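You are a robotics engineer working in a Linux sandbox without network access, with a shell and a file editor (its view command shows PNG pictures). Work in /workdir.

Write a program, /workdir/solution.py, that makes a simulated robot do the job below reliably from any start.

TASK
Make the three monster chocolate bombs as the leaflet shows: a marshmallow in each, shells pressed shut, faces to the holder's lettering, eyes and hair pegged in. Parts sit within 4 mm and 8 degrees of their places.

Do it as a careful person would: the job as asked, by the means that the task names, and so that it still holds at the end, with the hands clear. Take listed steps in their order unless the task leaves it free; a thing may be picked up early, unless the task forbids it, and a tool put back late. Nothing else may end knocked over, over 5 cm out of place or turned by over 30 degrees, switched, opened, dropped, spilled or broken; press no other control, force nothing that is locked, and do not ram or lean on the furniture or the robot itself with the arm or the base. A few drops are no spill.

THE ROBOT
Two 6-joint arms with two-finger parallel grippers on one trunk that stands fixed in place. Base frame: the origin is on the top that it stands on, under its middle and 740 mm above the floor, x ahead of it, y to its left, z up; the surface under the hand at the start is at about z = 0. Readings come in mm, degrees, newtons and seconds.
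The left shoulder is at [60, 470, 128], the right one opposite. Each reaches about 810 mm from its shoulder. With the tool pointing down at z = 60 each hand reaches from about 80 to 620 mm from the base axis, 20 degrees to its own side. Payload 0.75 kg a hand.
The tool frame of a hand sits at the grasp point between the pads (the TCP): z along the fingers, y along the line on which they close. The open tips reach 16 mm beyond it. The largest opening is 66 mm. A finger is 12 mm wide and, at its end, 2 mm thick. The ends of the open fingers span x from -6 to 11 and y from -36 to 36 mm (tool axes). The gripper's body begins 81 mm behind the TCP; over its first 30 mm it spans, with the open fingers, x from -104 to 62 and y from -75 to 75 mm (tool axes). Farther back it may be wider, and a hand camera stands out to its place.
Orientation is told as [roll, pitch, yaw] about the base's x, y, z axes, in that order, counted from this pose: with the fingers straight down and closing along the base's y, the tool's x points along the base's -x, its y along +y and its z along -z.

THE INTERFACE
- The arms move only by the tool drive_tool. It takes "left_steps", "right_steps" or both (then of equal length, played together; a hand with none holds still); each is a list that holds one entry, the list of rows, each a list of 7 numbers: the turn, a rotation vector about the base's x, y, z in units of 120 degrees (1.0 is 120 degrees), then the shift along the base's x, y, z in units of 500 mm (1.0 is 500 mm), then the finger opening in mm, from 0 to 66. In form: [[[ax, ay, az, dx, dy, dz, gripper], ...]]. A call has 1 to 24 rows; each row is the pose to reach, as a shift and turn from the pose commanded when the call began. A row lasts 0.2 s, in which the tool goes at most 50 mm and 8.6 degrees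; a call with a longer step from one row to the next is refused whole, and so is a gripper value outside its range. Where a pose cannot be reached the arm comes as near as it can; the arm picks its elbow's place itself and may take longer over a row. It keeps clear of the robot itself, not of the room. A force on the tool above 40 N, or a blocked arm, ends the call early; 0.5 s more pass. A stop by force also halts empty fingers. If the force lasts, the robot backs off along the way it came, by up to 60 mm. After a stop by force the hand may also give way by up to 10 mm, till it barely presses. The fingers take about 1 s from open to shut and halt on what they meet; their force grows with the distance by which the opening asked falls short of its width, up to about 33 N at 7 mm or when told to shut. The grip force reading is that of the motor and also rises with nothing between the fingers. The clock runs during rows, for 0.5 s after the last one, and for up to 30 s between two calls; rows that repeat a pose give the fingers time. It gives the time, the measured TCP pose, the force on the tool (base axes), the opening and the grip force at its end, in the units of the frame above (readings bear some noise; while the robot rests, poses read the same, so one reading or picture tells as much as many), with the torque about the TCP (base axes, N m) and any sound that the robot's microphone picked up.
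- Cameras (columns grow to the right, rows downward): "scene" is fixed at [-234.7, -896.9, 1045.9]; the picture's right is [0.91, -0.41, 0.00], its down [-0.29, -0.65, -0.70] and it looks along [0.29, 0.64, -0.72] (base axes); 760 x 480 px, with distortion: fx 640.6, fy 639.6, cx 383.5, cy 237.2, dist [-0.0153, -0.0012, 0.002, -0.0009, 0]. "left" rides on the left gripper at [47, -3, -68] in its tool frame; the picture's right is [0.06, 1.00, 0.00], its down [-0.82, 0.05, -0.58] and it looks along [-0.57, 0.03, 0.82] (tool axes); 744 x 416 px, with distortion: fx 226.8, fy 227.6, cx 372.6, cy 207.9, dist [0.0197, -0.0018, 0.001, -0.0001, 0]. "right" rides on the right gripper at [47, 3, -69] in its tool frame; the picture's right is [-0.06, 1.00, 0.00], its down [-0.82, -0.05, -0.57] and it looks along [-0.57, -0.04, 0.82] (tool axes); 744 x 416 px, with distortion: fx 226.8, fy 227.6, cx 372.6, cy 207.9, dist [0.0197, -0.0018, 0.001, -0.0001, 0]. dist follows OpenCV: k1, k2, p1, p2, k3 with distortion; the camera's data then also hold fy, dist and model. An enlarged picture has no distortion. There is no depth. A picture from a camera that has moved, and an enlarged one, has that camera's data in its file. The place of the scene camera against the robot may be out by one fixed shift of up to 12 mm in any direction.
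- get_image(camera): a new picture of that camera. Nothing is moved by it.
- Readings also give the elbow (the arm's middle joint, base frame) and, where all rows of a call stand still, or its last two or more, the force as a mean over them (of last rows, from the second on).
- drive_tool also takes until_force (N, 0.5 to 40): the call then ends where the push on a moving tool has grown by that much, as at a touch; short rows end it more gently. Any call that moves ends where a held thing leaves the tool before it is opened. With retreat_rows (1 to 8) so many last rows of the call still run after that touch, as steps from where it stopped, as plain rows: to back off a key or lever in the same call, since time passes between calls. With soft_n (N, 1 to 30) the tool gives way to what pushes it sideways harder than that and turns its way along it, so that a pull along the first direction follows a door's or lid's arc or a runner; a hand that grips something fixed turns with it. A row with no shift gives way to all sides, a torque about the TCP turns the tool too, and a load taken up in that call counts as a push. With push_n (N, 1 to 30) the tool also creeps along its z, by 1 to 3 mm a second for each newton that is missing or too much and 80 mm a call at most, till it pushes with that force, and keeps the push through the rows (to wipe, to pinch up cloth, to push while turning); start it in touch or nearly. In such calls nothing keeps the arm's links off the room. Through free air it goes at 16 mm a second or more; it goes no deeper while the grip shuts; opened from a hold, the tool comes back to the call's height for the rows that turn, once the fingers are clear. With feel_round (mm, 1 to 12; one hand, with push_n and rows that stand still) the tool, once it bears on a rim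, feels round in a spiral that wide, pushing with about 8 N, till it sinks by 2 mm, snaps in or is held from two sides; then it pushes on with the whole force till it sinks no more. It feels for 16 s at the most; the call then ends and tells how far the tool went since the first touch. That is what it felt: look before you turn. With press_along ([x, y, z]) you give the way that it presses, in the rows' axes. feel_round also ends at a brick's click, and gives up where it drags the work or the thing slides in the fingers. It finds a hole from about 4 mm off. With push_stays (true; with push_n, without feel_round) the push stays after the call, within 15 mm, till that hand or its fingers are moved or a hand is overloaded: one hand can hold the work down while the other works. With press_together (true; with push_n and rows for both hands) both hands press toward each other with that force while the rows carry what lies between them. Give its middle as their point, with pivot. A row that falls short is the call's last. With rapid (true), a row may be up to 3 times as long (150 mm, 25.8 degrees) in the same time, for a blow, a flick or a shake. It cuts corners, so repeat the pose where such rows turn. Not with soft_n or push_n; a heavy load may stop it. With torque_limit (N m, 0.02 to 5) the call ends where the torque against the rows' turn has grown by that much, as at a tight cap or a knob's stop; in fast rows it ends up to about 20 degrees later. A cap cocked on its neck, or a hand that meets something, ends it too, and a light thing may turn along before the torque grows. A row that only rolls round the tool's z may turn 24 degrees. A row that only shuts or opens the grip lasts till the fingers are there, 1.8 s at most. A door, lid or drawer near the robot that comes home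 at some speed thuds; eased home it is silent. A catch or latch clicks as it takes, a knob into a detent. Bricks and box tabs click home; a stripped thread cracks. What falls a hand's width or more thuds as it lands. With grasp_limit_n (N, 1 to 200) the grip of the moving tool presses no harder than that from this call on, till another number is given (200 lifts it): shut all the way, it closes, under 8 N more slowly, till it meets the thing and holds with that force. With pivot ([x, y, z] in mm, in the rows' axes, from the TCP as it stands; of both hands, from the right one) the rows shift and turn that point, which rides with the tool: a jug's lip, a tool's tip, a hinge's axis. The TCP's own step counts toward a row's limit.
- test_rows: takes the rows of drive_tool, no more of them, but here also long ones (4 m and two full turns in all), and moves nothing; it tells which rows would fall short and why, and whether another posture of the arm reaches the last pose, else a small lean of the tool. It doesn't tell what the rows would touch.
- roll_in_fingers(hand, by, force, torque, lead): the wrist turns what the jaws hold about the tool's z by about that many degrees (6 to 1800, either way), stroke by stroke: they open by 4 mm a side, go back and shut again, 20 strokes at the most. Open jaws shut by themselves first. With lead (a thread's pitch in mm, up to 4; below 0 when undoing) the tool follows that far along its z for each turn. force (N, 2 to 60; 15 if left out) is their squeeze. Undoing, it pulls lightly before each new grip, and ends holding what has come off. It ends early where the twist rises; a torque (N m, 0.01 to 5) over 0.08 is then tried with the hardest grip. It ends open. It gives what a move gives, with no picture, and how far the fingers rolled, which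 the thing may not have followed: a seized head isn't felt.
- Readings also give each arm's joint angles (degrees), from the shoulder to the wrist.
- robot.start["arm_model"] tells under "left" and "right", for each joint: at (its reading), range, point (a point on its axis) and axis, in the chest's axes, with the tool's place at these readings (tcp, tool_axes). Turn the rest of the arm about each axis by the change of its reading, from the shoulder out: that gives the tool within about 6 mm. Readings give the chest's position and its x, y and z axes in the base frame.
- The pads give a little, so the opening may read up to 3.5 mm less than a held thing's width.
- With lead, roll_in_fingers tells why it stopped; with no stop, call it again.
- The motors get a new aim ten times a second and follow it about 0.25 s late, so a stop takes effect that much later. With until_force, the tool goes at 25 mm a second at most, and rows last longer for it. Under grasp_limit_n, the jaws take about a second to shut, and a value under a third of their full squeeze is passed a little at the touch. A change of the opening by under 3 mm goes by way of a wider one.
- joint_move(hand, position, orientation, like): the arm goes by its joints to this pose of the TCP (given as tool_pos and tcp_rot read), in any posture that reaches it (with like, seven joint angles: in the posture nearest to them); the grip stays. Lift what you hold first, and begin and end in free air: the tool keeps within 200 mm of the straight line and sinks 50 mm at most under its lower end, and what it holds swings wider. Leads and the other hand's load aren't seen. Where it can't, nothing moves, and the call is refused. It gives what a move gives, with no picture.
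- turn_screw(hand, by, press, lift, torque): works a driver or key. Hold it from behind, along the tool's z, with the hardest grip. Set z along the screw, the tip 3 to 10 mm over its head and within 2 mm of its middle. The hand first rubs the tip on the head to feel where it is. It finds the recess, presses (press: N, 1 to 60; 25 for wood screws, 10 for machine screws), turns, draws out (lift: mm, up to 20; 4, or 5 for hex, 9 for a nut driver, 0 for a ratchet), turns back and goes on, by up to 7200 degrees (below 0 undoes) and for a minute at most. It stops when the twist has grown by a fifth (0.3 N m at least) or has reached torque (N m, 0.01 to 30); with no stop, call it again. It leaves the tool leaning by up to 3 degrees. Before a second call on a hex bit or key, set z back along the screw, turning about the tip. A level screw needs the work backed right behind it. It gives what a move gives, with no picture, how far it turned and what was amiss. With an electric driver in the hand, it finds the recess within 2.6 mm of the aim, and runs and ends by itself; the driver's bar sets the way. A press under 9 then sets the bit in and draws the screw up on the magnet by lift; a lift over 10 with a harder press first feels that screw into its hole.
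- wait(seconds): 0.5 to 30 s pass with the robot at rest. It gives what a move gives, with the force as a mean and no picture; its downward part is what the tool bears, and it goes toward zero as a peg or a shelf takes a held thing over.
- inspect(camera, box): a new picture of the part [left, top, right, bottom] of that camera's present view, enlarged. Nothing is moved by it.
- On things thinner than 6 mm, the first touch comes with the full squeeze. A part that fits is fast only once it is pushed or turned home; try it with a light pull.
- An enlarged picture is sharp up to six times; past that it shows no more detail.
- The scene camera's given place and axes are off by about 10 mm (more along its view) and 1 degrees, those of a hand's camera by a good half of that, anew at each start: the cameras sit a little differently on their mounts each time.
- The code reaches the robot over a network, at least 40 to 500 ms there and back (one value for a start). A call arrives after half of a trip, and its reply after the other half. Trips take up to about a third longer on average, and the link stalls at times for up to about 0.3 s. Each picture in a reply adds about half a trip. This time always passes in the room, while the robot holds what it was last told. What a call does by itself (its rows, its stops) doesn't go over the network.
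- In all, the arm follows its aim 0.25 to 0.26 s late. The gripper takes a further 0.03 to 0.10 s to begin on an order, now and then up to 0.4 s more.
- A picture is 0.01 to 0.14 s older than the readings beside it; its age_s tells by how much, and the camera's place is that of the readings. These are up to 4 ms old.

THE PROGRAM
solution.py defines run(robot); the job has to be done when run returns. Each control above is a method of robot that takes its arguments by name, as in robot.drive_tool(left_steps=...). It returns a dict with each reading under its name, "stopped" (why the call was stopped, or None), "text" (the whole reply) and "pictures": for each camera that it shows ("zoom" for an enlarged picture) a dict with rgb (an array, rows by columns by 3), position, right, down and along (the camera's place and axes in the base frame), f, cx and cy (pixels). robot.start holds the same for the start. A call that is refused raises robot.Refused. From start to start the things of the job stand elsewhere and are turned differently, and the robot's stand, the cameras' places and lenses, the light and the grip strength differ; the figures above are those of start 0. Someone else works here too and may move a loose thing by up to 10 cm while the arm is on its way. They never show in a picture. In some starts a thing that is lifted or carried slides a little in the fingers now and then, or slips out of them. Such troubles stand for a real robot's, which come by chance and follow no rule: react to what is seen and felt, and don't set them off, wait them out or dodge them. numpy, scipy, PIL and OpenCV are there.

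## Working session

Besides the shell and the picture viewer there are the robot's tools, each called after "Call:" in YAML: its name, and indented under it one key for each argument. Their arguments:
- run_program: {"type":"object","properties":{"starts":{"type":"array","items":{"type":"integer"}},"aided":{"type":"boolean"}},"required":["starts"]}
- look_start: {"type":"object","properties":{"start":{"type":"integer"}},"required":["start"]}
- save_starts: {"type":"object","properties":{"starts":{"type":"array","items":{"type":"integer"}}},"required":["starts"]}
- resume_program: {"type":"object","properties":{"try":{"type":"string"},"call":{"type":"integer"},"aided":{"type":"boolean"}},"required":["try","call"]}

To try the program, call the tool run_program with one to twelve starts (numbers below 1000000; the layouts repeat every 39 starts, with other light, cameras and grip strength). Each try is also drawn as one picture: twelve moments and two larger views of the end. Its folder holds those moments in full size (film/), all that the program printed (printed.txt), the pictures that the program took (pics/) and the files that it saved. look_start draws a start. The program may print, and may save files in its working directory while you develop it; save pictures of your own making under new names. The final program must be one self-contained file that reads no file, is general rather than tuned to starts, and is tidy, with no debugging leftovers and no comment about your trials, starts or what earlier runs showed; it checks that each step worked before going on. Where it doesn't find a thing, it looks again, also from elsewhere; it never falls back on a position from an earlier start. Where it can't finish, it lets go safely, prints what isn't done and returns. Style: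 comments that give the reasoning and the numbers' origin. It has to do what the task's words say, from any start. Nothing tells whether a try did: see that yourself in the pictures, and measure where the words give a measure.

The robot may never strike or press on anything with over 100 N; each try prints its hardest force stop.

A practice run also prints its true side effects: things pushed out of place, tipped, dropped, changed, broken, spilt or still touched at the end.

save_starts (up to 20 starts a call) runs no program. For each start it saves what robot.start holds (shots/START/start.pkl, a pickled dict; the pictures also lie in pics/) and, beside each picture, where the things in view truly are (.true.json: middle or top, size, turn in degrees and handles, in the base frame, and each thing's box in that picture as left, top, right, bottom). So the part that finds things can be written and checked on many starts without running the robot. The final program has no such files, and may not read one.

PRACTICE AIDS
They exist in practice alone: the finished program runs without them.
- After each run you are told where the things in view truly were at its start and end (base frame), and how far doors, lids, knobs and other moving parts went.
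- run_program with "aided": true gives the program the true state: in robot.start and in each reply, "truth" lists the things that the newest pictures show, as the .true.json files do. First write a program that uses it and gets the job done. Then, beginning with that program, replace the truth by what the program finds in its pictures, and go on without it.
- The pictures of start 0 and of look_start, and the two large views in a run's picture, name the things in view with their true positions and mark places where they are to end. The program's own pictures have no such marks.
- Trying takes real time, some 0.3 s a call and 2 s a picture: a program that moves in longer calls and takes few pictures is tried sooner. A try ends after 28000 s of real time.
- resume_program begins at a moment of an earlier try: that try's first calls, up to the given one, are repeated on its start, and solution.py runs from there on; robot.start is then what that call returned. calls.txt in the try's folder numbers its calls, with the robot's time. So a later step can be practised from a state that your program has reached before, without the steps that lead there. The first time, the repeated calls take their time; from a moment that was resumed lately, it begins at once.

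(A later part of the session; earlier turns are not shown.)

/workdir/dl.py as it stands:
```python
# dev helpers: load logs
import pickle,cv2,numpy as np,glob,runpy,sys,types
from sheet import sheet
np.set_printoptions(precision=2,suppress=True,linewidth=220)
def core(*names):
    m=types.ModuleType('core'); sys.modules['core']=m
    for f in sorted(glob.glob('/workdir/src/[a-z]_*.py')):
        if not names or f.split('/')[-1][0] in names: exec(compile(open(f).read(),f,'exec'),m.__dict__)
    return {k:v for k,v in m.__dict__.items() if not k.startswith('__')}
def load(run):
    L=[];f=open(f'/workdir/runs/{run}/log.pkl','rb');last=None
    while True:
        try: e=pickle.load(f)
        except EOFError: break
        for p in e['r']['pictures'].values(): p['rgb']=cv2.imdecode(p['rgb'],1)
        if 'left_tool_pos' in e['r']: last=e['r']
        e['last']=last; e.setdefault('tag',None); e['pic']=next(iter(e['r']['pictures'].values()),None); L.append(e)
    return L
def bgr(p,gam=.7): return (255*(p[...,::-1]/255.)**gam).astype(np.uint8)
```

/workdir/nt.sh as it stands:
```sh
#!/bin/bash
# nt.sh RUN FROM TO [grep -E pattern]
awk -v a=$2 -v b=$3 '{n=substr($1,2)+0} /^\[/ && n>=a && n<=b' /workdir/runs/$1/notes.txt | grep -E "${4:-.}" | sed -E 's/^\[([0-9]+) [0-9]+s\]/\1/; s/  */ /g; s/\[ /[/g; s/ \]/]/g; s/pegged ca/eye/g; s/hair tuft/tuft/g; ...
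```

```bash
cd /workdir; W=210 ./nt.sh 023_start36 285 505 'PLAN|TROUBLE|STOPPED|DO|follow|hold|base|descend|bear|grip|snap|heard' | head -120
```

```text
287 descend 3 miss [0.3 0.3 -0.6] rot 0.8 F [3 -5 1]
293 bear 6 miss [0.1 1.7 -1.3] gap 52.2 0>-1.0/-1 0>-0.0/2 0>1.3/4 3>1.3/6 6>1.1/9 0>0.2/6 
296 follow gF 0.83 ok moved [0.2 -1.3 -0.3 0.9 -1.4 -0.5] [368.1 -98.4 50.4] tilt 1.6@-153 yaw 9
298 follow gF 0.67 ok moved [-0.3 0.1 0 -0.5 -0.1 0] [367.8 -98.3 50.4] tilt 1.5@-171 yaw 9
301 TEXT ['heard: snap']
302 descend 4 miss [-0 -0.2 0.6] rot 0.8 F [4 -6 0]
311 bear 12 miss [1.7 -2.9 -0.5] gap 2.5 0>5.7/-2 3>4.5/1 6>-3.2/0 6>0.4/7 6>0.7/9 9>-0.1/5 12>-1.3/9 15>0.0/14 0>0.6/2 
314 follow gF 0.82 ok moved [-1.1 0.1 -1.3 -0.5 1.2 0.1] [366.7 -98.3 49.1] tilt 0.4@136 yaw 9
318 descend 4 miss [0.2 -0.3 -0.4] rot 0.4 F [1 -2 2]
325 bear 17 miss [0.2 1.3 -3.1] gap 2.8 0>3.3/4 3>3.2/4 6>3.0/9 9>2.8/14 12>2.7/15 15>2.6/19 0>0.5/6 
328 follow gF 0.8 ok moved [0.1 -1.8 -0.1 -0.2 -0.2 -0.4] [366.8 -100.1 48.9] tilt 0.7@141 yaw 9
332 descend 4 miss [-0.3 0.5 -1.2] rot 0.4 F [2 -1 1]
341 bear 22 miss [-0.7 0.6 -3.4] gap 2.6 0>3.2/5 3>3.4/4 6>3.3/8 9>3.0/12 12>3.0/15 15>2.9/15 18>1.1/18 21>2.7/24 0>0.6/6 
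342 PLAN gF [367 -100 61] tilt 1 cost 0.2 right lean 1 to goal [367.9 -97.1 50.6] tilt 0.2@73 yaw 9 0.2s
345 follow gF 0.77 ok moved [-0.1 -0.2 0.5 0.7 -0.7 -0.2] [366.6 -100.3 49.4] tilt 1.2@-169 yaw 8
348 descend 3 miss [-0.7 -0.3 0.8] rot 0.3 F [1 1 2]
349 grip 54.0
352 hold gF 0.77 ok gap 54 moved [0.1 0.4 -1.2 -0.8 0.8 -1.6] [363.6 -61.7 82.8] tilt 1.0@23 yaw 8
352 base gB 0.04 BAD moved [-2.3 -2.2 -0.3 0 -0 -0] [365.6 -99.4 26] tilt 0.1@-124 yaw 9
352 TROUBLE the place for the gF is not as it was
352 DO put_back
353 grip 54.0
358 descend 3 miss [0.3 -0.6 0.2] rot 0.3 F [0 1 4]
360 DO settle_doubt
360 DO recheck
362 base gB 0.56 BAD moved [-2.9 -1.9 3.1 0.6 -0.1 -0] [365 -99.1 29.4] tilt 0.7@-103 yaw 9
364 base gB 0.54 BAD moved [-1.6 -2.2 3.3 0.2 -0.6 -0] [366.3 -99.4 29.6] tilt 0.7@-165 yaw 9
366 base gB 0.52 BAD moved [-2 -3.3 3.1 -0.6 -0.4 -0] [365.9 -100.5 29.4] tilt 0.7@124 yaw 9
366 DO find_slab
374 DO recheck
376 base gB 0.56 BAD moved [-1.2 -1.3 3.3 0.1 -0.6 -0] [366 -99.4 29.6] tilt 0.6@-169 yaw 9
378 base gB 0.52 BAD moved [-2.4 -1 3.1 0.7 -0.1 -0] [364.8 -99.1 29.4] tilt 0.7@-102 yaw 9
380 base gB 0.5 BAD moved [-2.9 -1.8 3 0.2 0.6 0] [364.4 -99.9 29.3] tilt 0.6@-23 yaw 9
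387 follow gF 0.76 ok moved [0.2 -0.3 -0 -0.2 -0.3 0.3] [365.6 -100 50] tilt 1.3@132 yaw 7
391 descend 4 miss [-0.6 -0.1 0.2] rot 0.3 F [1 2 2]
397 bear 12 miss [0.3 0.6 0.9] gap 1.6 0>0.9/1 0>0.6/2 3>-0.8/6 6>-0.3/12 9>-0.3/12 0>0.5/3 
400 follow gF 0.88 ok moved [0.1 -0.2 0.1 -0.2 -0 0.1] [365.6 -100.2 50.1] tilt 1.5@128 yaw 7
405 descend 5 miss [0.3 -0.1 2] rot 0.4 F [-4 -2 0]
415 bear 17 miss [0 0.2 0.8] gap 2 0>1.1/1 3>-1.0/2 3>0.1/4 6>-0.1/8 9>-0.1/10 12>0.0/11 15>-0.2/14 18>-0.1/17 21>-0.1/21 0>0.7/4 
418 follow gF 0.87 ok moved [-0.7 -0.5 0.2 -0.1 -0 -0.1] [365 -100.7 50.3] tilt 1.6@125 yaw 7
421 descend 3 miss [0.2 -0.2 -0.6] rot 0.3 F [0 0 2]
431 bear 22 miss [0.4 1 1.3] gap 1.9 0>0.4/2 0>-0.6/2 3>-0.8/8 6>-0.1/10 9>-0.1/14 12>-0.2/14 15>-0.1/18 18>-0.2/21 21>-0.1/23 0>0.9/4 
432 PLAN gF [365 -100 62] tilt 2 cost 0.2 right lean 2 to goal [367.2 -98 50.6] tilt 0.2@73 yaw 9 0.3s
434 follow gF 0.75 ok moved [-0.2 1.2 -1.1 1.1 -0.4 0] [364.8 -99.5 49.2] tilt 1.3@173 yaw 7
438 descend 4 miss [0.5 0.4 0.7] rot 0.5 F [0 1 2]
439 grip 54.1
442 hold gF 0.83 ok gap 54.1 moved [0.2 -0.1 -0.9 0.1 0.8 -0.3] [393 -74.2 83.9] tilt 0.6@-30 yaw 9
442 base gB 0 BAD moved [-2.5 -1 -0.3 0 -0 -0] [364.7 -99.1 26] tilt 0.0@-140 yaw 9
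445 descend 3 miss [0.5 -0.1 -0.3] rot 0.5 F [2 3 0]
452 bear 6 miss [0.5 0.6 4] gap 54.1 0>2.1/1 0>3.5/1 3>-1.7/0 3>-0.2/1 6>-1.4/3 9>-1.7/9 0>0.1/3 
455 follow gF 0.76 ok moved [-1.4 -0.2 -1.4 0.3 -2 1] [365.9 -98.2 49.2] tilt 2.0@-176 yaw 10
457 follow gF 0.77 ok moved [-0 -0.2 0.5 -0 -0 -0.8] [365.8 -98.4 49.7] tilt 2.0@-177 yaw 9
460 descend 3 miss [0.6 0.2 0.8] rot 0.6 F [-1 -1 0]
467 bear 12 miss [0.4 0.5 0.6] gap 1.5 0>1.9/1 3>-0.7/5 3>-0.1/5 6>-0.1/7 9>-0.2/12 12>0.1/14 0>0.4/7 
470 follow gF 0.82 ok moved [-1.8 -1.3 0.2 -0 0.6 -0.4] [364 -99.6 49.9] tilt 1.4@-178 yaw 9
473 descend 3 miss [-0.3 0.1 -0.8] rot 0.5 F [-1 -1 1]
482 bear 17 miss [1.4 1 1.2] gap 1.5 0>0.4/2 0>-0.5/1 3>-0.3/5 6>-1.0/6 9>-0.2/12 12>0.1/16 15>-0.1/16 18>-0.1/18 0>0.8/4 
485 follow gF 0.82 ok moved [0.8 -0.1 -0.1 -0.2 -0.5 0.4] [364.8 -99.8 49.8] tilt 1.9@176 yaw 9
488 descend 3 miss [0.4 0.4 -1] rot 0.4 F [1 2 2]
500 bear 22 miss [0.4 0.4 0.9] gap 1.3 0>0.6/2 0>0.1/2 3>-0.7/4 6>-0.6/12 9>0.1/11 12>-0.1/12 15>-0.1/15 18>-0.1/19 21>-0.1/20 24>0.1/19 27>-0.2/25 0>0.8/5 
501 PLAN gF [364 -100 61] tilt 2 cost 0.2 right lean 2 to goal [367.2 -98 50.6] tilt 0.2@73 yaw 9 0.2s
503 follow gF 0.74 ok moved [-0.5 -0.1 -0.7 -0.2 1.1 -0.3] [364.3 -99.9 49.1] tilt 0.8@157 yaw 9
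```

```bash
cd /workdir; cat src/dev_log.py; cat nt.sh sm.sh mk.sh ed.py; grep -l "left the tool\|held thing" runs/*/notes.txt; for r in 016_start6 022_start38 023_start6; do echo == $r; grep -n "held thing" runs/$r/notes.txt | cut -c1-200; done
```

```text
# ================= development only =================
import builtins, pickle, time, traceback, os, json
np.set_printoptions(precision=2, suppress=True, linewidth=220)
class Tap:
    def __init__(s, robot):
        s.robot = robot; s.start = robot.start; s.Refused = robot.Refused; s.f = open('log.pkl', 'wb'); s.notes = open('notes.txt', 'w')
        s.n = 0; s.clock = robot.start.get('clock', 0); s.t0 = time.time(); s.truth = None; s.fit = 0; s.troubles = 0
    def say(s, *a): s.troubles += a[0] == 'TROUBLE'; builtins.print(f'[{s.n} {s.clock:.0f}s]', *a, file=s.notes, flush=True)
    def dump(s, **k): pickle.dump(dict(k, n=s.n), s.f); s.f.flush()
    def __getattr__(s, name):
        def call(**k):
            assert s.n < 1100 and s.troubles < 10, 'dev limit'
            r = getattr(s.robot, name)(**k); s.n += 1; s.clock = r.get('clock', s.clock); s.truth = r.get('truth'); s.reply = r
            if r.get('stopped'): s.say('STOPPED', r['stopped'][:200])
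            more = [l for l in r.get('text', '').split('\n') if l and name == 'drive_tool' and not l.startswith(('left_', 'right_', 'chest', 'clock', 'left joints', 'right joints', 'stops so', 'truth', 'stopped', 'clock'))]
            if more: s.say('TEXT', [m[:200] for m in more])
            return r
        return call
def desc(T): return f'{place(T).round(1)} tilt {angle(axis_of(T), Z):.1f}@{heading(axis_of(T)):.0f} yaw {heading(T[:3, 0]):.0f}'
def spy(owner, name, after=None, before=None):
    old = owner[name] if isinstance(owner, dict) else getattr(owner, name, None)
    if old is None: return
    def new(*a, **k):
        b = before(*a, **k) if before else None
        r = old(*a, **k)
        if after: after(r, b, *a, **k)
        return r
    owner.__setitem__(name, new) if isinstance(owner, dict) else setattr(owner, name, new)
ARM_KEYS = 'zero_error base mount told_mount finger_mount aim bias opening lead read gap'.split()
def state(job):
    W = job.world
    return dict(slabs={k: W.slabs.get(globals()[k]) for k in ('HOLDER', 'MAT', 'BOARD', 'LEAFLET')}, parts=[(p.kind.name, p.pose, p.shut) for p in W.parts],
                arms=[tuple(getattr(a, k) for k in ARM_KEYS) for a in job.arms], held=job.held and (W.parts.index(job.held), job.held.hold),
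                seats=[s.part and W.parts.index(s.part) for s in job.seats])
def restore(job, st):
    W = job.world; KN = {k.name: k for k in KINDS}
    W.slabs.update({globals()[k]: T for k, T in st['slabs'].items()}); W.parts[:] = [Part(KN[n], T) for n, T, _ in st['parts']]
    for p, e in zip(W.parts, st['parts']): p.shut = e[2]
    for a, vals in zip(job.arms, st['arms']): a.__dict__.update(zip(ARM_KEYS, vals))
    for s, i in zip(job.seats, st['seats']): s.part = None if i is None else W.parts[i]
def verdict(robot, say, rb):
    truth = robot.get_image(camera='scene').get('truth')
    if not truth: return
    h = next(t for t in truth if 'holder' in t['name']); H = shift([*h['centre'][:2], 0]) @ turn(Z, h['yaw']); worst = []; yaws = []
    def local(t): return apply(inverse(H), [t['centre']])[0]
    def near(name, p):
        c = [t for t in truth if name in t['name']]
        if not c: worst.append((0, 0, name + '?')); return np.array(p)
        t = min(c, key=lambda t: norm(local(t) - p)); worst.append((round(float(norm(local(t) - p)), 1), min(t.get('tilt') or 0, 180 - (t.get('tilt') or 0) if 'marsh' in name else 999), name)); return local(t)
    for colour, x in zip(COLOURS, (-85, 0, 85)):
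        near(colour + ' bottom', [x, 0, 38]); near('marsh', [x, 0, 45]); a, b, c = near('eye', [x + 9.5, -4.3, 78]), near('eye', [x - 9.5, -4.3, 78]), near('tuft', [x, 13.2, 81])
        yaws.append(int(round((heading(a - b) + wrap(heading(c - (a + b) / 2) - 90)) / 2)))
    text = f"VERDICT off {max(worst)[::2]} tilt {max(w[1] for w in worst)} yaws {yaws} unseen {sum('?' in w[2] for w in worst)} troubles {rb.troubles}"
    say(text); builtins.print(text)
real_run = run
def run(robot):
    rb = Tap(robot); say = rb.say; G = globals()
    if robot.start.get('clock', 0) > 1:
        path, n = open('/workdir/resume.txt').read().split(); f = open(f'/workdir/runs/{path}/log.pkl', 'rb'); rb.n = int(n)
        rb.start = pickle.load(f)['start']
        while True:
            e = pickle.load(f)
            if e['what'] == 'plan' and e['n'] == rb.n: break
        Job.calibrate = lambda job: restore(job, e['state']) or 1; stock = Job.take_stock
        Job.take_stock = lambda job, views, *a: views == 1 or stock(job, views, *a)
    rb.dump(what='start', start=rb.start)
    def on_look(v, b, job, arm, points=None):
        v.n = rb.n; rb.dump(what='view', hand=arm.hand, jpg=cv2.imencode('.jpg', v.rgb[..., ::-1], [1, 93, cv2.IMWRITE_JPEG_SAMPLING_FACTOR, cv2.IMWRITE_JPEG_SAMPLING_FACTOR_444])[1], f=v.f, centre=v.centre, read=v.read, gap=v.gap, zoom=points is not None, state=state(job), truth=rb.truth)
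        if rb.truth and points is not None and any(s.part for s in job.seats):
            say('      truth', *[f"{t['name'][:9]}{np.round(t['centre'], 1)} t{t.get('tilt')} y{t.get('yaw')};" for t in rb.truth if 'centre' in t and 'holder' not in t['name'] and norm(np.subtract(t['centre'], points.mean(0))[:2]) < 42])
    spy(Job, 'look', on_look)
    def on_drive(r, b, arm, postures, opening=None, pace=1.0, push=None, **k):
        rb.dump(what='drive', hand=arm.hand, before=b, goal=postures[-1] - arm.zero_error, aim=arm.aim, read=arm.read, sag=arm.sag(arm.read), pace=pace, push=push, force=arm.force, bias=arm.bias, ok=r)
        if push is not None: rb.pushes.append(f'{push}>{arm.above(arm.forward(postures[-1])):.1f}/{arm.force[2]:.0f}')
    rb.pushes = []
    spy(Arm, 'drive', on_drive, lambda arm, *a, **k: (arm.read, arm.aim))
    spy(Arm, 'nudge', lambda r, b, arm, miss: rb.dump(what='nudge', miss=miss, moved=apply(arm.pose, [TIP])[0] - b), lambda arm, miss: apply(arm.pose, [TIP])[0])
    spy(Arm, 'descend', lambda r, b, arm, T, *a, **k: say('   descend', rb.n - b, 'miss', arm.miss(T).round(1), 'rot', norm(rotation_between(arm.pose, T)).round(1), 'F', arm.force.round(0), *rb.pushes), lambda *a, **k: (rb.pushes.clear(), rb.n)[1])
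    spy(Arm, 'bear_down', lambda r, b, arm, T, f: say('   bear', f, 'miss', arm.miss(T).round(1), 'gap', arm.gap, *rb.pushes, 'SNAP' * arm.snapped), lambda *a, **k: rb.pushes.clear())
    spy(G, 'covered', lambda r, b, seat, view: say('   covered', seat.kind.name, r))
    spy(G, 'upright_in', lambda r, b, seat, view: r or say('   upright', seat.kind.name, r))
    spy(Arm, 'grip', lambda r, b, arm, o, **k: o or say('   grip', arm.gap))
    spy(G, 'find_mount', lambda r, b, arm, v: say('mount', arm.hand, round(r, 2), place(arm.mount) - place(arm.told_mount)))
    spy(Job, 'calibrate', lambda r, b, job: say('calibrated', [a.zero_error for a in job.arms], *[desc(T) for T in job.world.slabs.values()]))
    spy(G, 'find_spots', lambda r, b, *a, **k: say('spots', *[f'{s.family}{s.point[:2].astype(int)}{s.strength:.2f}' for s in r]))
    def on_id(r, b, family, point, views, *a):
        say(' id', family, point.round(), len(views), *[f'{k.name}/{angle(axis_of(T), Z):.0f}:{s:.2f}' for s, k, T in r[:3]]); rb.dump(what='identify', family=family, point=point, views=[v.n for v in views], result=[(s, k.name, T) for s, k, T in r])
    spy(G, 'identify', on_id)
    spy(Job, 'examine', lambda r, b, job, spot: [say('  ->', r.kind.name, r.centre.round(1), desc(r.pose).split('] ')[1]) for r in job.world.parts[b:]], lambda job, spot: len(job.world.parts))
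    def on_fit(r, b, shape, T, views, *a, **k):
        rb.fit = r[1]; rb.last = r[0]
        if shape in (HOLDER, BOARD) and (len(views) > 1 or views[0].f > 240): say('   slab', round(r[1], 2), 'moved', twist_between(T, r[0]).round(1)); rb.dump(what='slab', kind='HOLDER' if shape is HOLDER else 'BOARD', prior=T, pose=r[0], view=views[0].n, score=r[1])
    spy(G, 'fit', on_fit)
    def on_refit(r, b, kind, T, view, *a, **k):
        names = [f.name for f in traceback.extract_stack()]
        if 'check_hold' not in names: log_fit('follow' if 'follow' in names else 'base', kind, T, *r, view)
        else: rb.holds.append(r)
    def log_fit(who, kind, T, found, score, view, more=''):
        say('  ', who, kind.name[:12], round(score, 2), 'ok' if sound(kind, score) else 'BAD', more, 'moved', twist_between(T, found).round(1), desc(found)); rb.dump(what=who, kind=kind.name, prior=T, pose=found, view=view.n, score=score)
    spy(G, 'refit', on_refit); rb.holds = []
    def on_hold(r, b, part, view):
        T, s = min(rb.holds, key=lambda h: abs(h[0] - view.tool @ part.hold).sum()) if r else max(rb.holds, key=lambda h: h[1])
        log_fit('hold', part.kind, view.tool @ b, T, s, view, f'gap {view.gap}' + (f' first {rb.holds[0][1]:.2f}' if len(rb.holds) > 1 else '')); rb.holds.clear()
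    spy(G, 'check_hold', on_hold, lambda part, view: part.hold)
    def on_plan(leg, b, job, goal):
        T = leg.part.pose @ leg.grasp
        say('PLAN', goal.kind.name, leg.part.centre.round(), f'tilt {angle(axis_of(leg.part.pose), Z):.0f} cost {leg.cost:.1f}', leg.arm.hand, f'lean {angle(axis_of(T), -Z):.0f}', 'to goal' if leg.seat is goal else 'via', desc(leg.seat.pose), f'{time.process_time() - b:.1f}s')
    spy(Job, 'plan', on_plan, lambda job, goal: (rb.dump(what='plan', state=state(job)), time.process_time())[1])
    G['print'] = lambda *a: (say('TROUBLE' if a[0] == 'Trouble:' else 'RESULT', *[str(x)[:170] for x in a[a[0] == 'Trouble:':]]), a[0] == 'Trouble:' or builtins.print(a[0][:90]))
    for name in ('put_back', 'search_all', 'find_slab', 'settle_doubt', 'straighten', 'recheck'): spy(Job, name, None, lambda *a, name=name: say('DO', name))
    if 'experiment' in G: experiment(rb)
    try:
        real_run(rb)
    except Exception:
        say('CRASH', traceback.format_exc()[-900:]); builtins.print('CRASH', traceback.format_exc()[-100:])
    try: verdict(robot, say, rb)
    except Exception: say('VERDICT failed', traceback.format_exc()[-300:])
    say('END', f'{time.time() - rb.t0:.0f}s real, {time.process_time():.0f}s cpu')
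#!/bin/bash
# nt.sh RUN FROM TO [grep -E pattern]
awk -v a=$2 -v b=$3 '{n=substr($1,2)+0} /^\[/ && n>=a && n<=b' /workdir/runs/$1/notes.txt | grep -E "${4:-.}" | sed -E 's/^\[([0-9]+) [0-9]+s\]/\1/; s/  */ /g; s/\[ /[/g; s/ \]/]/g; s/pegged ca/eye/g; s/hair tuft/tuft/g; s/large mar|marshmallow/mm/g; s/ (bo(t(t(om?)?)?)?)( shell)?/B/g; s/ (fa(c(e( s(h(ell)?)?)?)?)?)/F/g; s/green/g/g; s/orange/o/g; s/purple/p/g; s/check_//; s/\.0([] ;])/\1/g; s/\.([] ])/\1/g' | cut -c1-${W:-200}
#!/bin/bash
# sm.sh NNN : troubles of all runs with that number
for d in /workdir/runs/$1_*; do r=$(basename $d); echo "== $r"; W=${W:-150} /workdir/nt.sh $r 0 9999 "TROUBLE|STOPPED|CRASH|VERDICT|END|RESULT| via |DO (search|find)|out of reach$2"; done
#!/bin/bash
cd /workdir; cat src/[a-z]_*.py $([ "$1" = final ] || echo src/dev_log.py) $2 > solution.py; python3 -c "import ast;ast.parse(open('solution.py').read())"; wc -l solution.py
def sub(path, old, new, count=1):
    s=open(path).read(); assert old in s, (path, old[:60]); open(path,'w').write(s.replace(old,new,count))
def between(path,a,b,new):
    s=open(path).read(); i=s.index(a); j=s.index(b,i) if b else len(s); open(path,'w').write(s[:i]+new+s[j:])
runs/016_start6/notes.txt
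runs/022_start38/notes.txt
runs/023_start6/notes.txt
== 016_start6
115:[234 400s] STOPPED stopped in row 6 (left hand): the held thing left the tool; the commanded pose is now the measured one
== 022_start38
143:[280 525s] STOPPED stopped in row 6 (left hand): the held thing left the tool; the commanded pose is now the measured one
144:[280 525s] TROUBLE stopped in row 6 (left hand): the held thing left the tool; the commanded pose is now the measured one
168:[318 590s] STOPPED stopped in row 10 (left hand): the held thing left the tool; the commanded pose is now the measured one
169:[318 590s] TROUBLE stopped in row 10 (left hand): the held thing left the tool; the commanded pose is now the measured one
== 023_start6
120:[239 410s] STOPPED stopped in row 7 (left hand): the held thing left the tool; the commanded pose is now the measured one
121:[239 410s] TROUBLE stopped in row 7 (left hand): the held thing left the tool; the commanded pose is now the measured one
```

```bash
cd /workdir; cat src/e_calib.py; cat lv.py
```

```text
# ---------------------------------------------------------------- calibration

def finger_edges(view, reach):
    """The outline of both fingers' ends, matched in an enlarged picture."""
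    end, back = finger_section(0, view.gap), finger_section(34, view.gap)
    outline = np.array([back[2], end[2], end[0], end[1], back[1]])
    found = []
    for line in (outline, outline[::-1] * [1, -1, 1]):
        points, outward = along_line(view, view.tool, line, 1.6)
        found.append(Edges(view, view.tool, points, outward, np.ones(len(points)), DARK, reach, mask=view.filled))
    return found


def find_mount(arm, views):
    """Find the camera's true place on the hand from the fingers, seen at two openings."""
    def pull(mount, reaches):
        for reach in reaches:
            arm.mount = mount
            for view in views:
                view.locate()
            found = [edges for view in views for edges in finger_edges(view, reach)]

            def misfits(twist):
                camera = nudged(mount, twist)
                away = rotation_between(arm.told_mount, camera)
                return np.concatenate([e.misfit(np.eye(4), camera) * e.weights for e in found] + [0.2 * away])
            result = least_squares(misfits, np.zeros(6), loss='cauchy', f_scale=0.15 * reach)
            mount = nudged(mount, result.x)
        weights = np.concatenate([edges.weights for edges in found])
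        return mount, np.mean(weights * (abs(result.fun[:-3]) < 0.15))

    # The mount can be 15 mm off, beyond the reach of the edge search: try shifts for contrast first.
    shifts = grid(*[np.arange(-18, 18.1, 1.5)] * 3)
    contrast = np.zeros(len(shifts))
    for view in views:
        end, back = finger_section(0, view.gap), finger_section(20, view.gap)
        rim = np.array([back[2], (back[2] + end[2]) / 2, end[2], end[0], (end[1] + back[1]) / 2, back[1]])
        away = np.array([[-1, -1, 0], [-1, -1, 0], [0, -1, 0.3], [1, -0.5, 1], [1.5, 1, 0], [1.5, 1, 0]])
        for side in (1, -1):
            outer, inner = (view.values(LIGHT, apply(view.tool, (rim + k * away) * [1, side, 1] - shifts[:, None]))
                            for k in (1.2, -1.2))
            contrast += np.clip((outer - inner) * (inner > 0), -0.2, 0.5).sum(1)
    arm.mount, agreement = pull(shift(shifts[np.argmax(contrast)]) @ arm.mount, (3, 2, 1.2, 0.7, 0.5))
    arm.finger_mount = arm.mount
    for view in views:
        view.locate()
    return agreement



def holder_score(view, T):
    """How much each of the poses T looks like a dark plate with three pale cases on the blue mat."""
    plate = np.r_[grid([-122, -42, 42, 122], [-25, 0, 25], [0]), grid([-120, -100, 100, 120], [-42, 42], [0])]
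    floors = np.concatenate([ring(13, 0, 4, centre) for centre in CASES])
    around = np.r_[grid(np.arange(-120, 121, 40), [-60, 60], [-6]), grid([-140, 140], [-35, 0, 35], [-6])]
    light, blue, shares = [], [], []
    for points in (plate, floors, around):
        pixels = view.project(apply(T, points))
        shown = sample(view.clear, pixels, cv2.INTER_NEAREST)
        shares.append(shown.mean(1))
        for means, channel in ((light, LIGHT), (blue, BLUE)):
            means.append((sample(view.channel(channel), pixels) * shown).sum(1) / np.maximum(shown.sum(1), 1))
    share = np.min(shares, 0)
    return share * (share > 0.4) * (np.minimum(light[1] - light[0], 1) + 2 * (blue[2] - np.maximum(blue[0], blue[1])))


def flat_poses(T, shifts, turns):
    """T moved along the table and turned about the vertical, in all combinations."""
    steps = grid(shifts[0], shifts[1], [0], turns)
    return shift(place(T) + steps[:, :3]) @ turn(Z, steps[:, 3] + heading(T[:3, 0]))


def match_holder(view, T):
    """The holder's edges in a view whose camera may still be some cm off; None if they are not there."""
    poses = flat_poses(T, [np.arange(-48, 49, 4)] * 2, np.arange(-12, 13, 3))
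    scores = holder_score(view, poses)
    T, agreement = fit(HOLDER, poses[scores.argmax()], [view], (10, 6, 4, 2, 1.5), [20, 20, 10, 3, 3, 5])
    edges = HOLDER.edges(view, T, 1.5)[0]
    return edges if scores.max() > 0.4 and agreement > 0.7 and edges.weights.sum() > 25 else None


def adjust(arms, poses, matches, reach):
    """Fit the arms' errors and the places of the slabs in poses to matches, a list of (shape, Edges).

    An arm has six zero errors and six each for base and mount; a slab has x, y and yaw.
    The spreads say how large each may plausibly be.
    """
    shapes = list(poses)
    spread = np.concatenate([[2.5] * 6 + [1.5] * 3 + [0.4] * 3 + [0.25] * 3 + [0.15] * 3] * len(arms) + [[50, 50, 20]] * len(shapes))
    for _ in range(4):
        normal = np.diag(1 / spread**2)
        errors = [np.r_[arm.zero_error, twist_between(arm.told.base, arm.base), twist_between(arm.finger_mount, arm.mount)]
                  for arm in arms]
        slope = normal @ np.r_[np.ravel(errors), np.zeros(3 * len(shapes))]
        for shape, edges in matches:
            view, T, arm = edges.view, poses[shape], edges.view.arm
            q = view.read + arm.zero_error
            tool = arm.forward(q)
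            camera = tool @ arm.mount
            points, normals = apply(T, edges.points), edges.planes @ camera[:3, :3].T
            at_camera, at_base, at_slab = (leverage(points - place(F), normals) for F in (camera, arm.base, T))
            J = np.zeros((len(points), len(spread)))
            first, last = 18 * arms.index(arm), 18 * len(arms) + 3 * shapes.index(shape)
            J[:, first:first + 18] = -np.c_[at_camera @ arm.jacobian(q, place(camera)), at_base,
                                            at_camera @ np.kron(np.eye(2), tool[:3, :3])]
            J[:, last:last + 3] = at_slab[:, [0, 1, 5]]
            # Edges are found to half a pixel, so the far ones tell less.
            grain = 0.3 + norm(points - place(camera)) / 450
            misfit = edges.misfit(T, camera)
            pull = edges.weights / (1 + (misfit / (reach * grain)) ** 2) / grain**2
            normal, slope = normal + J.T @ (J * pull[:, None]), slope + J.T @ (pull * misfit)
        steps = -np.linalg.solve(normal, slope)
        for arm, (zero, base, mount) in zip(arms, steps[:18 * len(arms)].reshape(-1, 3, 6)):
            arm.zero_error, arm.base, arm.mount = arm.zero_error + zero, nudged(arm.base, base), nudged(arm.mount, mount)
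        for shape, (x, y, yaw) in zip(shapes, steps[18 * len(arms):].reshape(-1, 3)):
            poses[shape] = nudged(poses[shape], np.array([x, y, 0, 0, 0, yaw]))


def tighten(arms, poses, views, reaches):
    """Match all slabs in all views and adjust, with an ever shorter reach."""
    for reach in reaches:
        for view in views:
            view.locate()
        matches = [(shape, shape.edges(view, T, reach)[0]) for shape, T in poses.items() for view in views]
        adjust(arms, poses, [match for match in matches if match[1].weights.sum() > 4], reach / 3)
    for view in views:
        view.locate()


def search(shape, T, views, shifts, turns, width, pivot=(0, 0, 0)):
    """The best of the poses T, shifted along the table and turned about the vertical, and its score."""
    shifts = grid(*shifts, [0])
    poses = [nudged(T @ shift(pivot), np.r_[0, 0, 0, 0, 0, yaw]) @ shift(np.negative(pivot)) for yaw in turns]
    sums = np.array([sum(contrast(shape, pose, view, shifts, width) for view in views) for pose in poses])
    scores = sums[:, 0] / np.maximum(sums[:, 1], 0.5 * sums[:, 1].max() + 1)
    i, k = np.unravel_index(scores.argmax(), scores.shape)
    return shift(shifts[k]) @ poses[i], scores.max()


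def lettering_forward(T, views):
    """The holder's pose, turned round if need be so that its white lettering lies on the -y side."""
    strips = apply(T @ turn(Z, [0, 180]), grid(np.arange(-72, 73, 2), np.arange(-47, -36, 2), [0]))
    lead = 0
    for view in views:
        shown = view.sees(strips).all(0) * (angle(place(view.pose) - place(T), Z) < 35)
        lead += np.subtract(*view.values(LIGHT, strips))[shown].sum()
    return T if lead > 0 else T @ turn(Z, 180)
# log viewer: python3 lv.py RUN n1 n2 ...   (overlays of the fits made on the views numbered so)
from dl import *
globals().update(core())
KN={k.name:k for k in KINDS}
def events(run):
    f=open(glob.glob(f'/workdir/runs/{run}*/log.pkl')[0] if not run[-1].isdigit() else f'/workdir/runs/{run}/log.pkl','rb'); E=[]
    while True:
        try: E.append(pickle.load(f))
        except Exception: return E
def mkarm(hand,st):
    a=Arm.__new__(Arm); Chain.__init__(a,hand); a.hand=hand; a.told=Chain(hand)
    a.zero_error,a.base,a.mount,a.told_mount,a.finger_mount,a.aim,a.bias,a.opening=st['arms'][hand=='right'][:8]; return a
def mkview(e,arm=None):
    v=View.__new__(View); v.rgb=cv2.imdecode(e['jpg'],1)[...,::-1].copy(); v.f,v.centre,v.read,v.gap,v.n=e['f'],e['centre'],e['read'],e['gap'],e['n']
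    v.filled=np.pad(np.ones(np.subtract(v.rgb.shape[:2],4),np.uint8),2)
    if not e['zoom']:
        K=np.array([[v.f,0,v.centre[0]],[0,v.f,v.centre[1]],[0,0,1]]); v.filled=cv2.erode(np.uint8(v.rgb.max(2)>3),np.ones((5,5)))*v.filled
    v.arm=arm or mkarm(e['hand'],e['state']); v.channels={}; v.locate(); v.zoom=e['zoom']; v.state=e['state']; return v
def mkworld(st):
    W=World(); W.slabs={globals()[k]:T for k,T in st['slabs'].items() if T is not None}
    for n,T,fx in st['parts']: W.parts.append(Part(KN[n],T)); W.parts[-1].fixed=fx
    return W
def overlay(v,items,gam=.7,mask=True):
    im=bgr(v.rgb,gam).copy()
    if mask: im[v.clear==0,0]=np.minimum(im[v.clear==0,0].astype(int)+30,255)
    for sh,T in items:
        for e in sh.edges(v,T,.8):
            for p,w in zip(v.project(apply(T,e.points)),e.weights/np.maximum(e.worth,1e-3)*(abs(e.misfit(T))<.3)): cv2.circle(im,tuple((p*16).astype(int)),22,(0,255,0) if w>.5 else (0,0,255),-1,cv2.LINE_AA,4)
    return im
def show(run,ns,out='v/s1.png',cols=3,scale=.7):
    E=events(run); ims=[]; lab=[]
    for e in E:
        if e['what']=='view' and e['n'] in ns:
            it=[(KN[x['kind']].shape if x['kind'] in KN else globals()[x['kind']],x['pose']) for x in E if x.get('view')==e['n']]+[(KN[x['result'][0][1]].shape,x['result'][0][2]) for x in E if x['what']=='identify' and x['views'][-1]==e['n'] and x['result']]
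            ims.append(overlay(mkview(e),it)); lab.append(e['n'])
    sheet(ims,out,cols,scale,lab)
if __name__=='__main__': show(sys.argv[1],list(map(int,sys.argv[2:])))
```

```bash
cd /workdir; W=200 ./nt.sh 016_start6 222 240; echo; W=200 ./nt.sh 022_start38 268 322 'PLAN|follow|descend|grip|STOP|TEXT|hold|->'; echo;  W=200 ./nt.sh 023_start6 228 245;  echo; W=200 ./nt.sh 023_start38 225 330 'PLAN|follow|descend|grip|STOP|TEXT|hold|->' | head -40; cat runs/023_start6/calls.txt | sed -n 236,243p | cut -c1-600
```

```text
223 descend 4 miss [0.1 -0.3 -0.2] rot 0.2 F [0.5 -0.1 1.7]
226 truth pB[289 -77 38] t0 y43; mm[289 -76 45] t0 y-120;
226 follow mm True 1 moved [0.2 0.5 0.6 0.3 -0.4 0] [290.2 -75.9 36.5] tilt 0.4@-159 yaw 180
226 PLAN gF [477 354 25] tilt 26 cost 0.3 left lean 11 to goal [290.7 92.6 49.6] tilt 0.0@-93 yaw -180 0.1s
229 truth
229 follow gF True 0.9 moved [-0.3 -0.8 0.6 -0.9 -0.3 0.8] [471.5 352.8 15.5] tilt 25.9@2 yaw -29
232 descend 3 miss [1.1 0.6 1.1] rot 0.5 F [1.7 0.7 1.3]
233 grip 53.9
234 STOPPED stopped in row 6 (left hand): the held thing left the tool; the commanded pose is now the measured one
237 truth gB[290 93 38] t0 y-100; mm[290 93 45] t0 y72;
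237 hold gF False 0 moved [-1 -3 0 0 0 0] [261.1 74.9 88.6] tilt 1.6@6 yaw 180
237 base gB True 0.88 moved [1.2 0.3 -0.2 -0.1 -0.1 0] [291.9 92.9 26.4] tilt 0.2@139 yaw -180

269 TEXT ['heard: snap']
272 follow gF 0.73 ok moved [0.1 0.4 -1.1 0.5 2 -0.6] [195.5 111.4 48.7] tilt 2.0@-14 yaw 179
272 PLAN oF [276 185 30] tilt 1 cost 0.1 left lean 6 to goal [194.7 25.1 49.6] tilt 0.2@154 yaw 180 0.3s
275 follow oF 0.86 ok moved [0.2 -0.1 0.2 -0.4 -0.5 0.2] [276.5 184.9 18.2] tilt 1.6@-170 yaw -2
278 descend 3 miss [0.4 1.1 0.1] rot 1.1 F [0 0 2]
279 grip 53.0
280 STOPPED stopped in row 6 (left hand): the held thing left the tool; the commanded pose is now the measured one
281 grip 14.6
284 -> oF [275.2 187.5 29.4] tilt 2.1@-177 yaw 0
284 PLAN oF [275 188 29] tilt 2 cost 0.1 left lean 5 to goal [194.7 25.1 49.6] tilt 0.2@154 yaw 180 0.3s
286 follow oF 0.76 ok moved [-0.1 -0.6 0.4 -0.6 -0.4 0.3] [275.4 186.9 18.1] tilt 2.5@170 yaw 1
289 descend 3 miss [0.9 -0.9 1.3] rot 0.5 F [-2 0 2]
290 grip 53.9
294 hold oF 0.73 ok gap 53.9 moved [0.1 -0.6 -0.4 -0.1 0.6 0.8] [174.3 25.1 80.3] tilt 1.8@-93 yaw -179
300 descend 6 miss [0.3 0.4 1.5] rot 0.8 F [0 -1 0]
304 TEXT ['heard: snap']
308 follow oF 0.8 ok moved [0.7 1.2 -2.1 0.1 1 -2.5] [195.6 26.1 48.2] tilt 0.9@-6 yaw 177
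308 PLAN pF [267 406 24] tilt 29 cost 0.5 left lean 22 to goal [194.6 -58.6 49] tilt 0.1@130 yaw 179 0.2s
310 follow pF 0.79 ok moved [-0.9 -0 1.2 -0.6 0.3 -0.3] [266.6 400 14.8] tilt 29.5@91 yaw 124
315 descend 5 miss [0.4 -0.7 2] rot 0.8 F [-1 -0 1]
316 grip 52.3
318 STOPPED stopped in row 10 (left hand): the held thing left the tool; the commanded pose is now the measured one
319 grip 14.1

228 descend 4 miss [-0.2 -0.4 -2.4] rot 0.3 F [0 -0 1]
231 truth pB[290 -76 38] t0 y77; mm[290 -76 45] t0 y-120;
231 follow mm 0.99 ok moved [-0.2 0.7 0.7 0.2 -0.4 0] [291.2 -75.9 36.6] tilt 0.4@-159 yaw 180
231 base pB 0.88 ok moved [0.2 0.1 0.4 0 -0.1 -0] [291.6 -76.6 26.7] tilt 0.1@-159 yaw 180
231 PLAN gF [477 354 26] tilt 26 cost 0.5 left lean 19 to goal [290.8 92.7 49.6] tilt 0.2@-120 yaw -180 0.2s
234 truth
234 follow gF 0.89 ok moved [-0.7 -0.9 0.3 -0.9 -0.3 0.8] [471.6 352.9 15.4] tilt 25.8@2 yaw -29
237 descend 3 miss [0.5 -0.5 0.6] rot 0.2 F [0 -1 1]
238 grip 53.8
239 STOPPED stopped in row 7 (left hand): the held thing left the tool; the commanded pose is now the measured one
239 TROUBLE stopped in row 7 (left hand): the held thing left the tool; the commanded pose is now the measured one
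239 DO put_back
240 grip 15.3
243 truth
243 id g [475 355 9] 1 gF/40:0.04 gB/0:0.00 gB/23:0.00
245 truth
245 id g [475 355 9] 2 gF/48:0.05 gB/36:0.04 gB/0:0.00

227 follow gF 0.8 ok moved [0.1 -1.1 0.3 -0.1 -0.1 0.2] [309.6 257.2 17.5] tilt 2.4@-98 yaw 84
230 descend 3 miss [0.4 0.9 -0.6] rot 0.7 F [0 0 1]
231 grip 54.0
236 hold gF 0.69 ok gap 54 moved [-0.4 -0.8 0.4 -0.2 0.3 0.3] [211.3 92.1 83.5] tilt 0.8@157 yaw 180
241 descend 5 miss [0.4 -0.5 2.5] rot 1.2 F [-0 0 0]
248 follow gF 0.75 ok moved [1.2 -0.1 -0.4 0.3 1.9 -5.2] [242.7 91.1 49.9] tilt 1.9@-13 yaw 174
250 follow gF 0.78 ok moved [-0.2 -0.2 0.4 0 -0.1 -0.3] [242.4 90.9 50.3] tilt 1.8@-15 yaw 174
253 descend 3 miss [0.8 -0.6 -0.5] rot 0.2 F [1 -0 2]
256 TEXT ['heard: snap']
257 PLAN oF [276 185 30] tilt 1 cost 0.2 left lean 1 to goal [241.2 6.2 49.7] tilt 0.1@107 yaw 179 0.3s
259 follow oF 0.81 ok moved [0.4 -0.2 0.4 -1.2 0.4 0.3] [276.9 184.6 18.4] tilt 0.9@149 yaw -2
262 descend 3 miss [-0.5 0.6 1.1] rot 0.2 F [0 -1 2]
263 grip 52.8
267 hold oF 0.8 ok gap 52.8 moved [1 1.7 -0.9 0.5 -0.7 -0.1] [261.2 30.7 85.6] tilt 0.3@-124 yaw 180
273 descend 6 miss [0.2 -0.1 2.3] rot 0.2 F [1 -2 2]
279 follow oF 0.81 ok moved [-0.2 0.5 -0.4 0.5 1 7] [241.3 6.3 50.2] tilt 1.2@-21 yaw -173
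281 follow oF 0.74 ok moved [0.1 0.2 0.5 0.5 -0.3 0.1] [241.3 6.5 50.7] tilt 1.2@-48 yaw -173
284 descend 3 miss [-0 -0.2 -0.9] rot 0.5 F [0 -1 3]
287 TEXT ['heard: snap']
288 PLAN pF [267 407 24] tilt 29 cost 1.9 left lean 36 to goal [242 -79.8 49.4] tilt 0.1@147 yaw 180 0.2s
290 follow pF 0.8 ok moved [-1 -1.8 1.5 -1.2 4.7 3.2] [266.3 399.7 15.1] tilt 30.0@89 yaw 124
293 descend 3 miss [0.4 0.2 -0.7] rot 0.3 F [2 -1 2]
294 grip 53.8
297 hold pF 0.73 ok gap 53.4 moved [0.8 0.1 0.5 0.5 0.1 2.7] [262.9 -93.1 84.4] tilt 0.9@-101 yaw -178
300 descend 3 miss [-0.1 -0.5 4.3] rot 0.5 F [3 -9 1]
308 follow pF 0.78 ok moved [-2 1.6 0.8 0.3 0.7 4.3] [239.8 -78.4 50.2] tilt 0.7@-25 yaw -176
310 follow pF 0.86 ok moved [0.2 -0 -0.1 0.1 -0.1 -0] [240 -78.4 50.1] tilt 0.7@-37 yaw -176
317 descend 7 miss [-0.1 0.9 -5] rot 0.8 F [-1 2 0]
322 TEXT ['heard: snap']
324 PLAN eye [352 45 22] tilt 0 cost 0 left lean 0 to goal [237.8 81.8 70.7] tilt 1.8@-15 yaw 174 8.7s
326 follow eye 0.99 ok moved [-0.1 -0.6 -0.9 -0.2 -0.8 -0] [351.6 44.7 12.2] tilt 0.6@179 yaw 18
330 descend 4 miss [0.4 0.5 2.2] rot 0.6 F [1 -2 2]
236 403.5 s drive_tool
237 404.9 s drive_tool
238 407.2 s drive_tool
239 409.7 s drive_tool
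240 411.1 s drive_tool
241 413.1 s drive_tool
242 415.0 s drive_tool
243 415.1 s inspect
```

```bash
cd /workdir; for r in 018_start6 019_start6 020_start6 021_start6 022_start6; do echo == $r; W=170 ./nt.sh $r 0 9999 'PLAN gF|PLAN green face' | head -3; n=$(W=170 ./nt.sh $r 0 9999 'PLAN green face' | head -1 | cut -d' ' -f1); [ -n "$n" ] && W=170 ./nt.sh $r $n $((n+14)) 'follow|descend|grip|hold|STOP'; done; cat runs/023_start6/printed.txt | tail -30 | cut -c1-300
```

```text
== 018_start6
1147 PLAN gF [487 353 29] tilt 30 cost 0.4 left lean 16 to goal [291.2 91.2 49.5] tilt 0.2@120 yaw -180 0.2s
1156 PLAN gF [485 356 28] tilt 29 cost 0.4 left lean 22 to goal [291.2 91.2 49.5] tilt 0.2@120 yaw -180 0.2s
1186 PLAN gF [480 355 30] tilt 25 cost 1.1 left lean 15 to goal [291.2 91.2 49.5] tilt 0.2@120 yaw -180 0.1s
1147 follow mm 0.77 ok moved [0.4 -0.9 -0.5 -1.3 -1.4 -0] [291.7 90.1 34.9] tilt 1.9@137 yaw -180
1151 follow gF 0.3 BAD moved [3.8 -1.5 -4.4 15.1 -7.9 -11.6] [485.3 351.6 14.4] tilt 27.5@-40 yaw -34
1158 follow gF 0.9 ok moved [-2.4 -1.3 -0.5 1.1 -3.4 -0.7] [476.5 354.3 17.8] tilt 25.8@0 yaw -29
1161 descend 3 miss [-0.3 0.5 -0.4] rot 0.1 F [1 0 3]
== 019_start6
230 PLAN gF [477 354 25] tilt 26 cost 0.3 left lean 19 to goal [291.3 92.1 49.6] tilt 0.2@-117 yaw -180 0.1s
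230 follow mm 1 ok moved [0 0.6 0.3 0.2 -0.4 0] [290.9 -76.5 36.1] tilt 0.4@-160 yaw 180
233 follow gF 0.89 ok moved [-0.4 -0.8 0.9 -0.9 -0.2 0.6] [471.6 353.2 15.7] tilt 25.9@1 yaw -29
237 descend 4 miss [0.4 -0.3 1] rot 0.6 F [-2 1 1]
238 grip 53.5
242 hold gF 0.78 ok gap 53.5 moved [0.3 0 0.1 0.3 -0.4 0.6] [259.4 75.5 82.7] tilt 1.1@171 yaw -179
== 020_start6
== 021_start6
== 022_start6
237 PLAN gF [477 354 25] tilt 26 cost 0.3 left lean 19 to goal [292.3 91.2 49.7] tilt 0.2@-18 yaw -180 0.1s
237 follow mm 0.99 ok moved [0.4 1 0.9 0.2 -0.6 0] [291.8 -76.3 36.7] tilt 0.7@-165 yaw 180
240 follow gF 0.9 ok moved [-0.6 -1 0.6 -0.9 -0.2 0.7] [471.5 353.1 15.6] tilt 25.9@2 yaw -29
243 descend 3 miss [-0 0.3 -0.4] rot 0.2 F [1 -1 3]
244 grip 53.8
248 hold gF 0.75 ok gap 52.7 moved [-1.2 -0.5 -1.5 -3.2 -1 4.1] [262.8 76.3 82.4] tilt 4.3@111 yaw -176
Not done: one green face shell is not in place; one eye is not in place; one eye is not in
VERDICT off (170.0, 'marsh') tilt 0 yaws [-13, 1, 0] unseen 0 troubles 2awk: fatal: cannot open file `/workdir/runs/020_start6/notes.txt' for reading: No such file or directory
awk: fatal: cannot open file `/workdir/runs/020_start6/notes.txt' for reading: No such file or directory
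awk: fatal: cannot open file `/workdir/runs/021_start6/notes.txt' for reading: No such file or directory
awk: fatal: cannot open file `/workdir/runs/021_start6/notes.txt' for reading: No such file or directory
```

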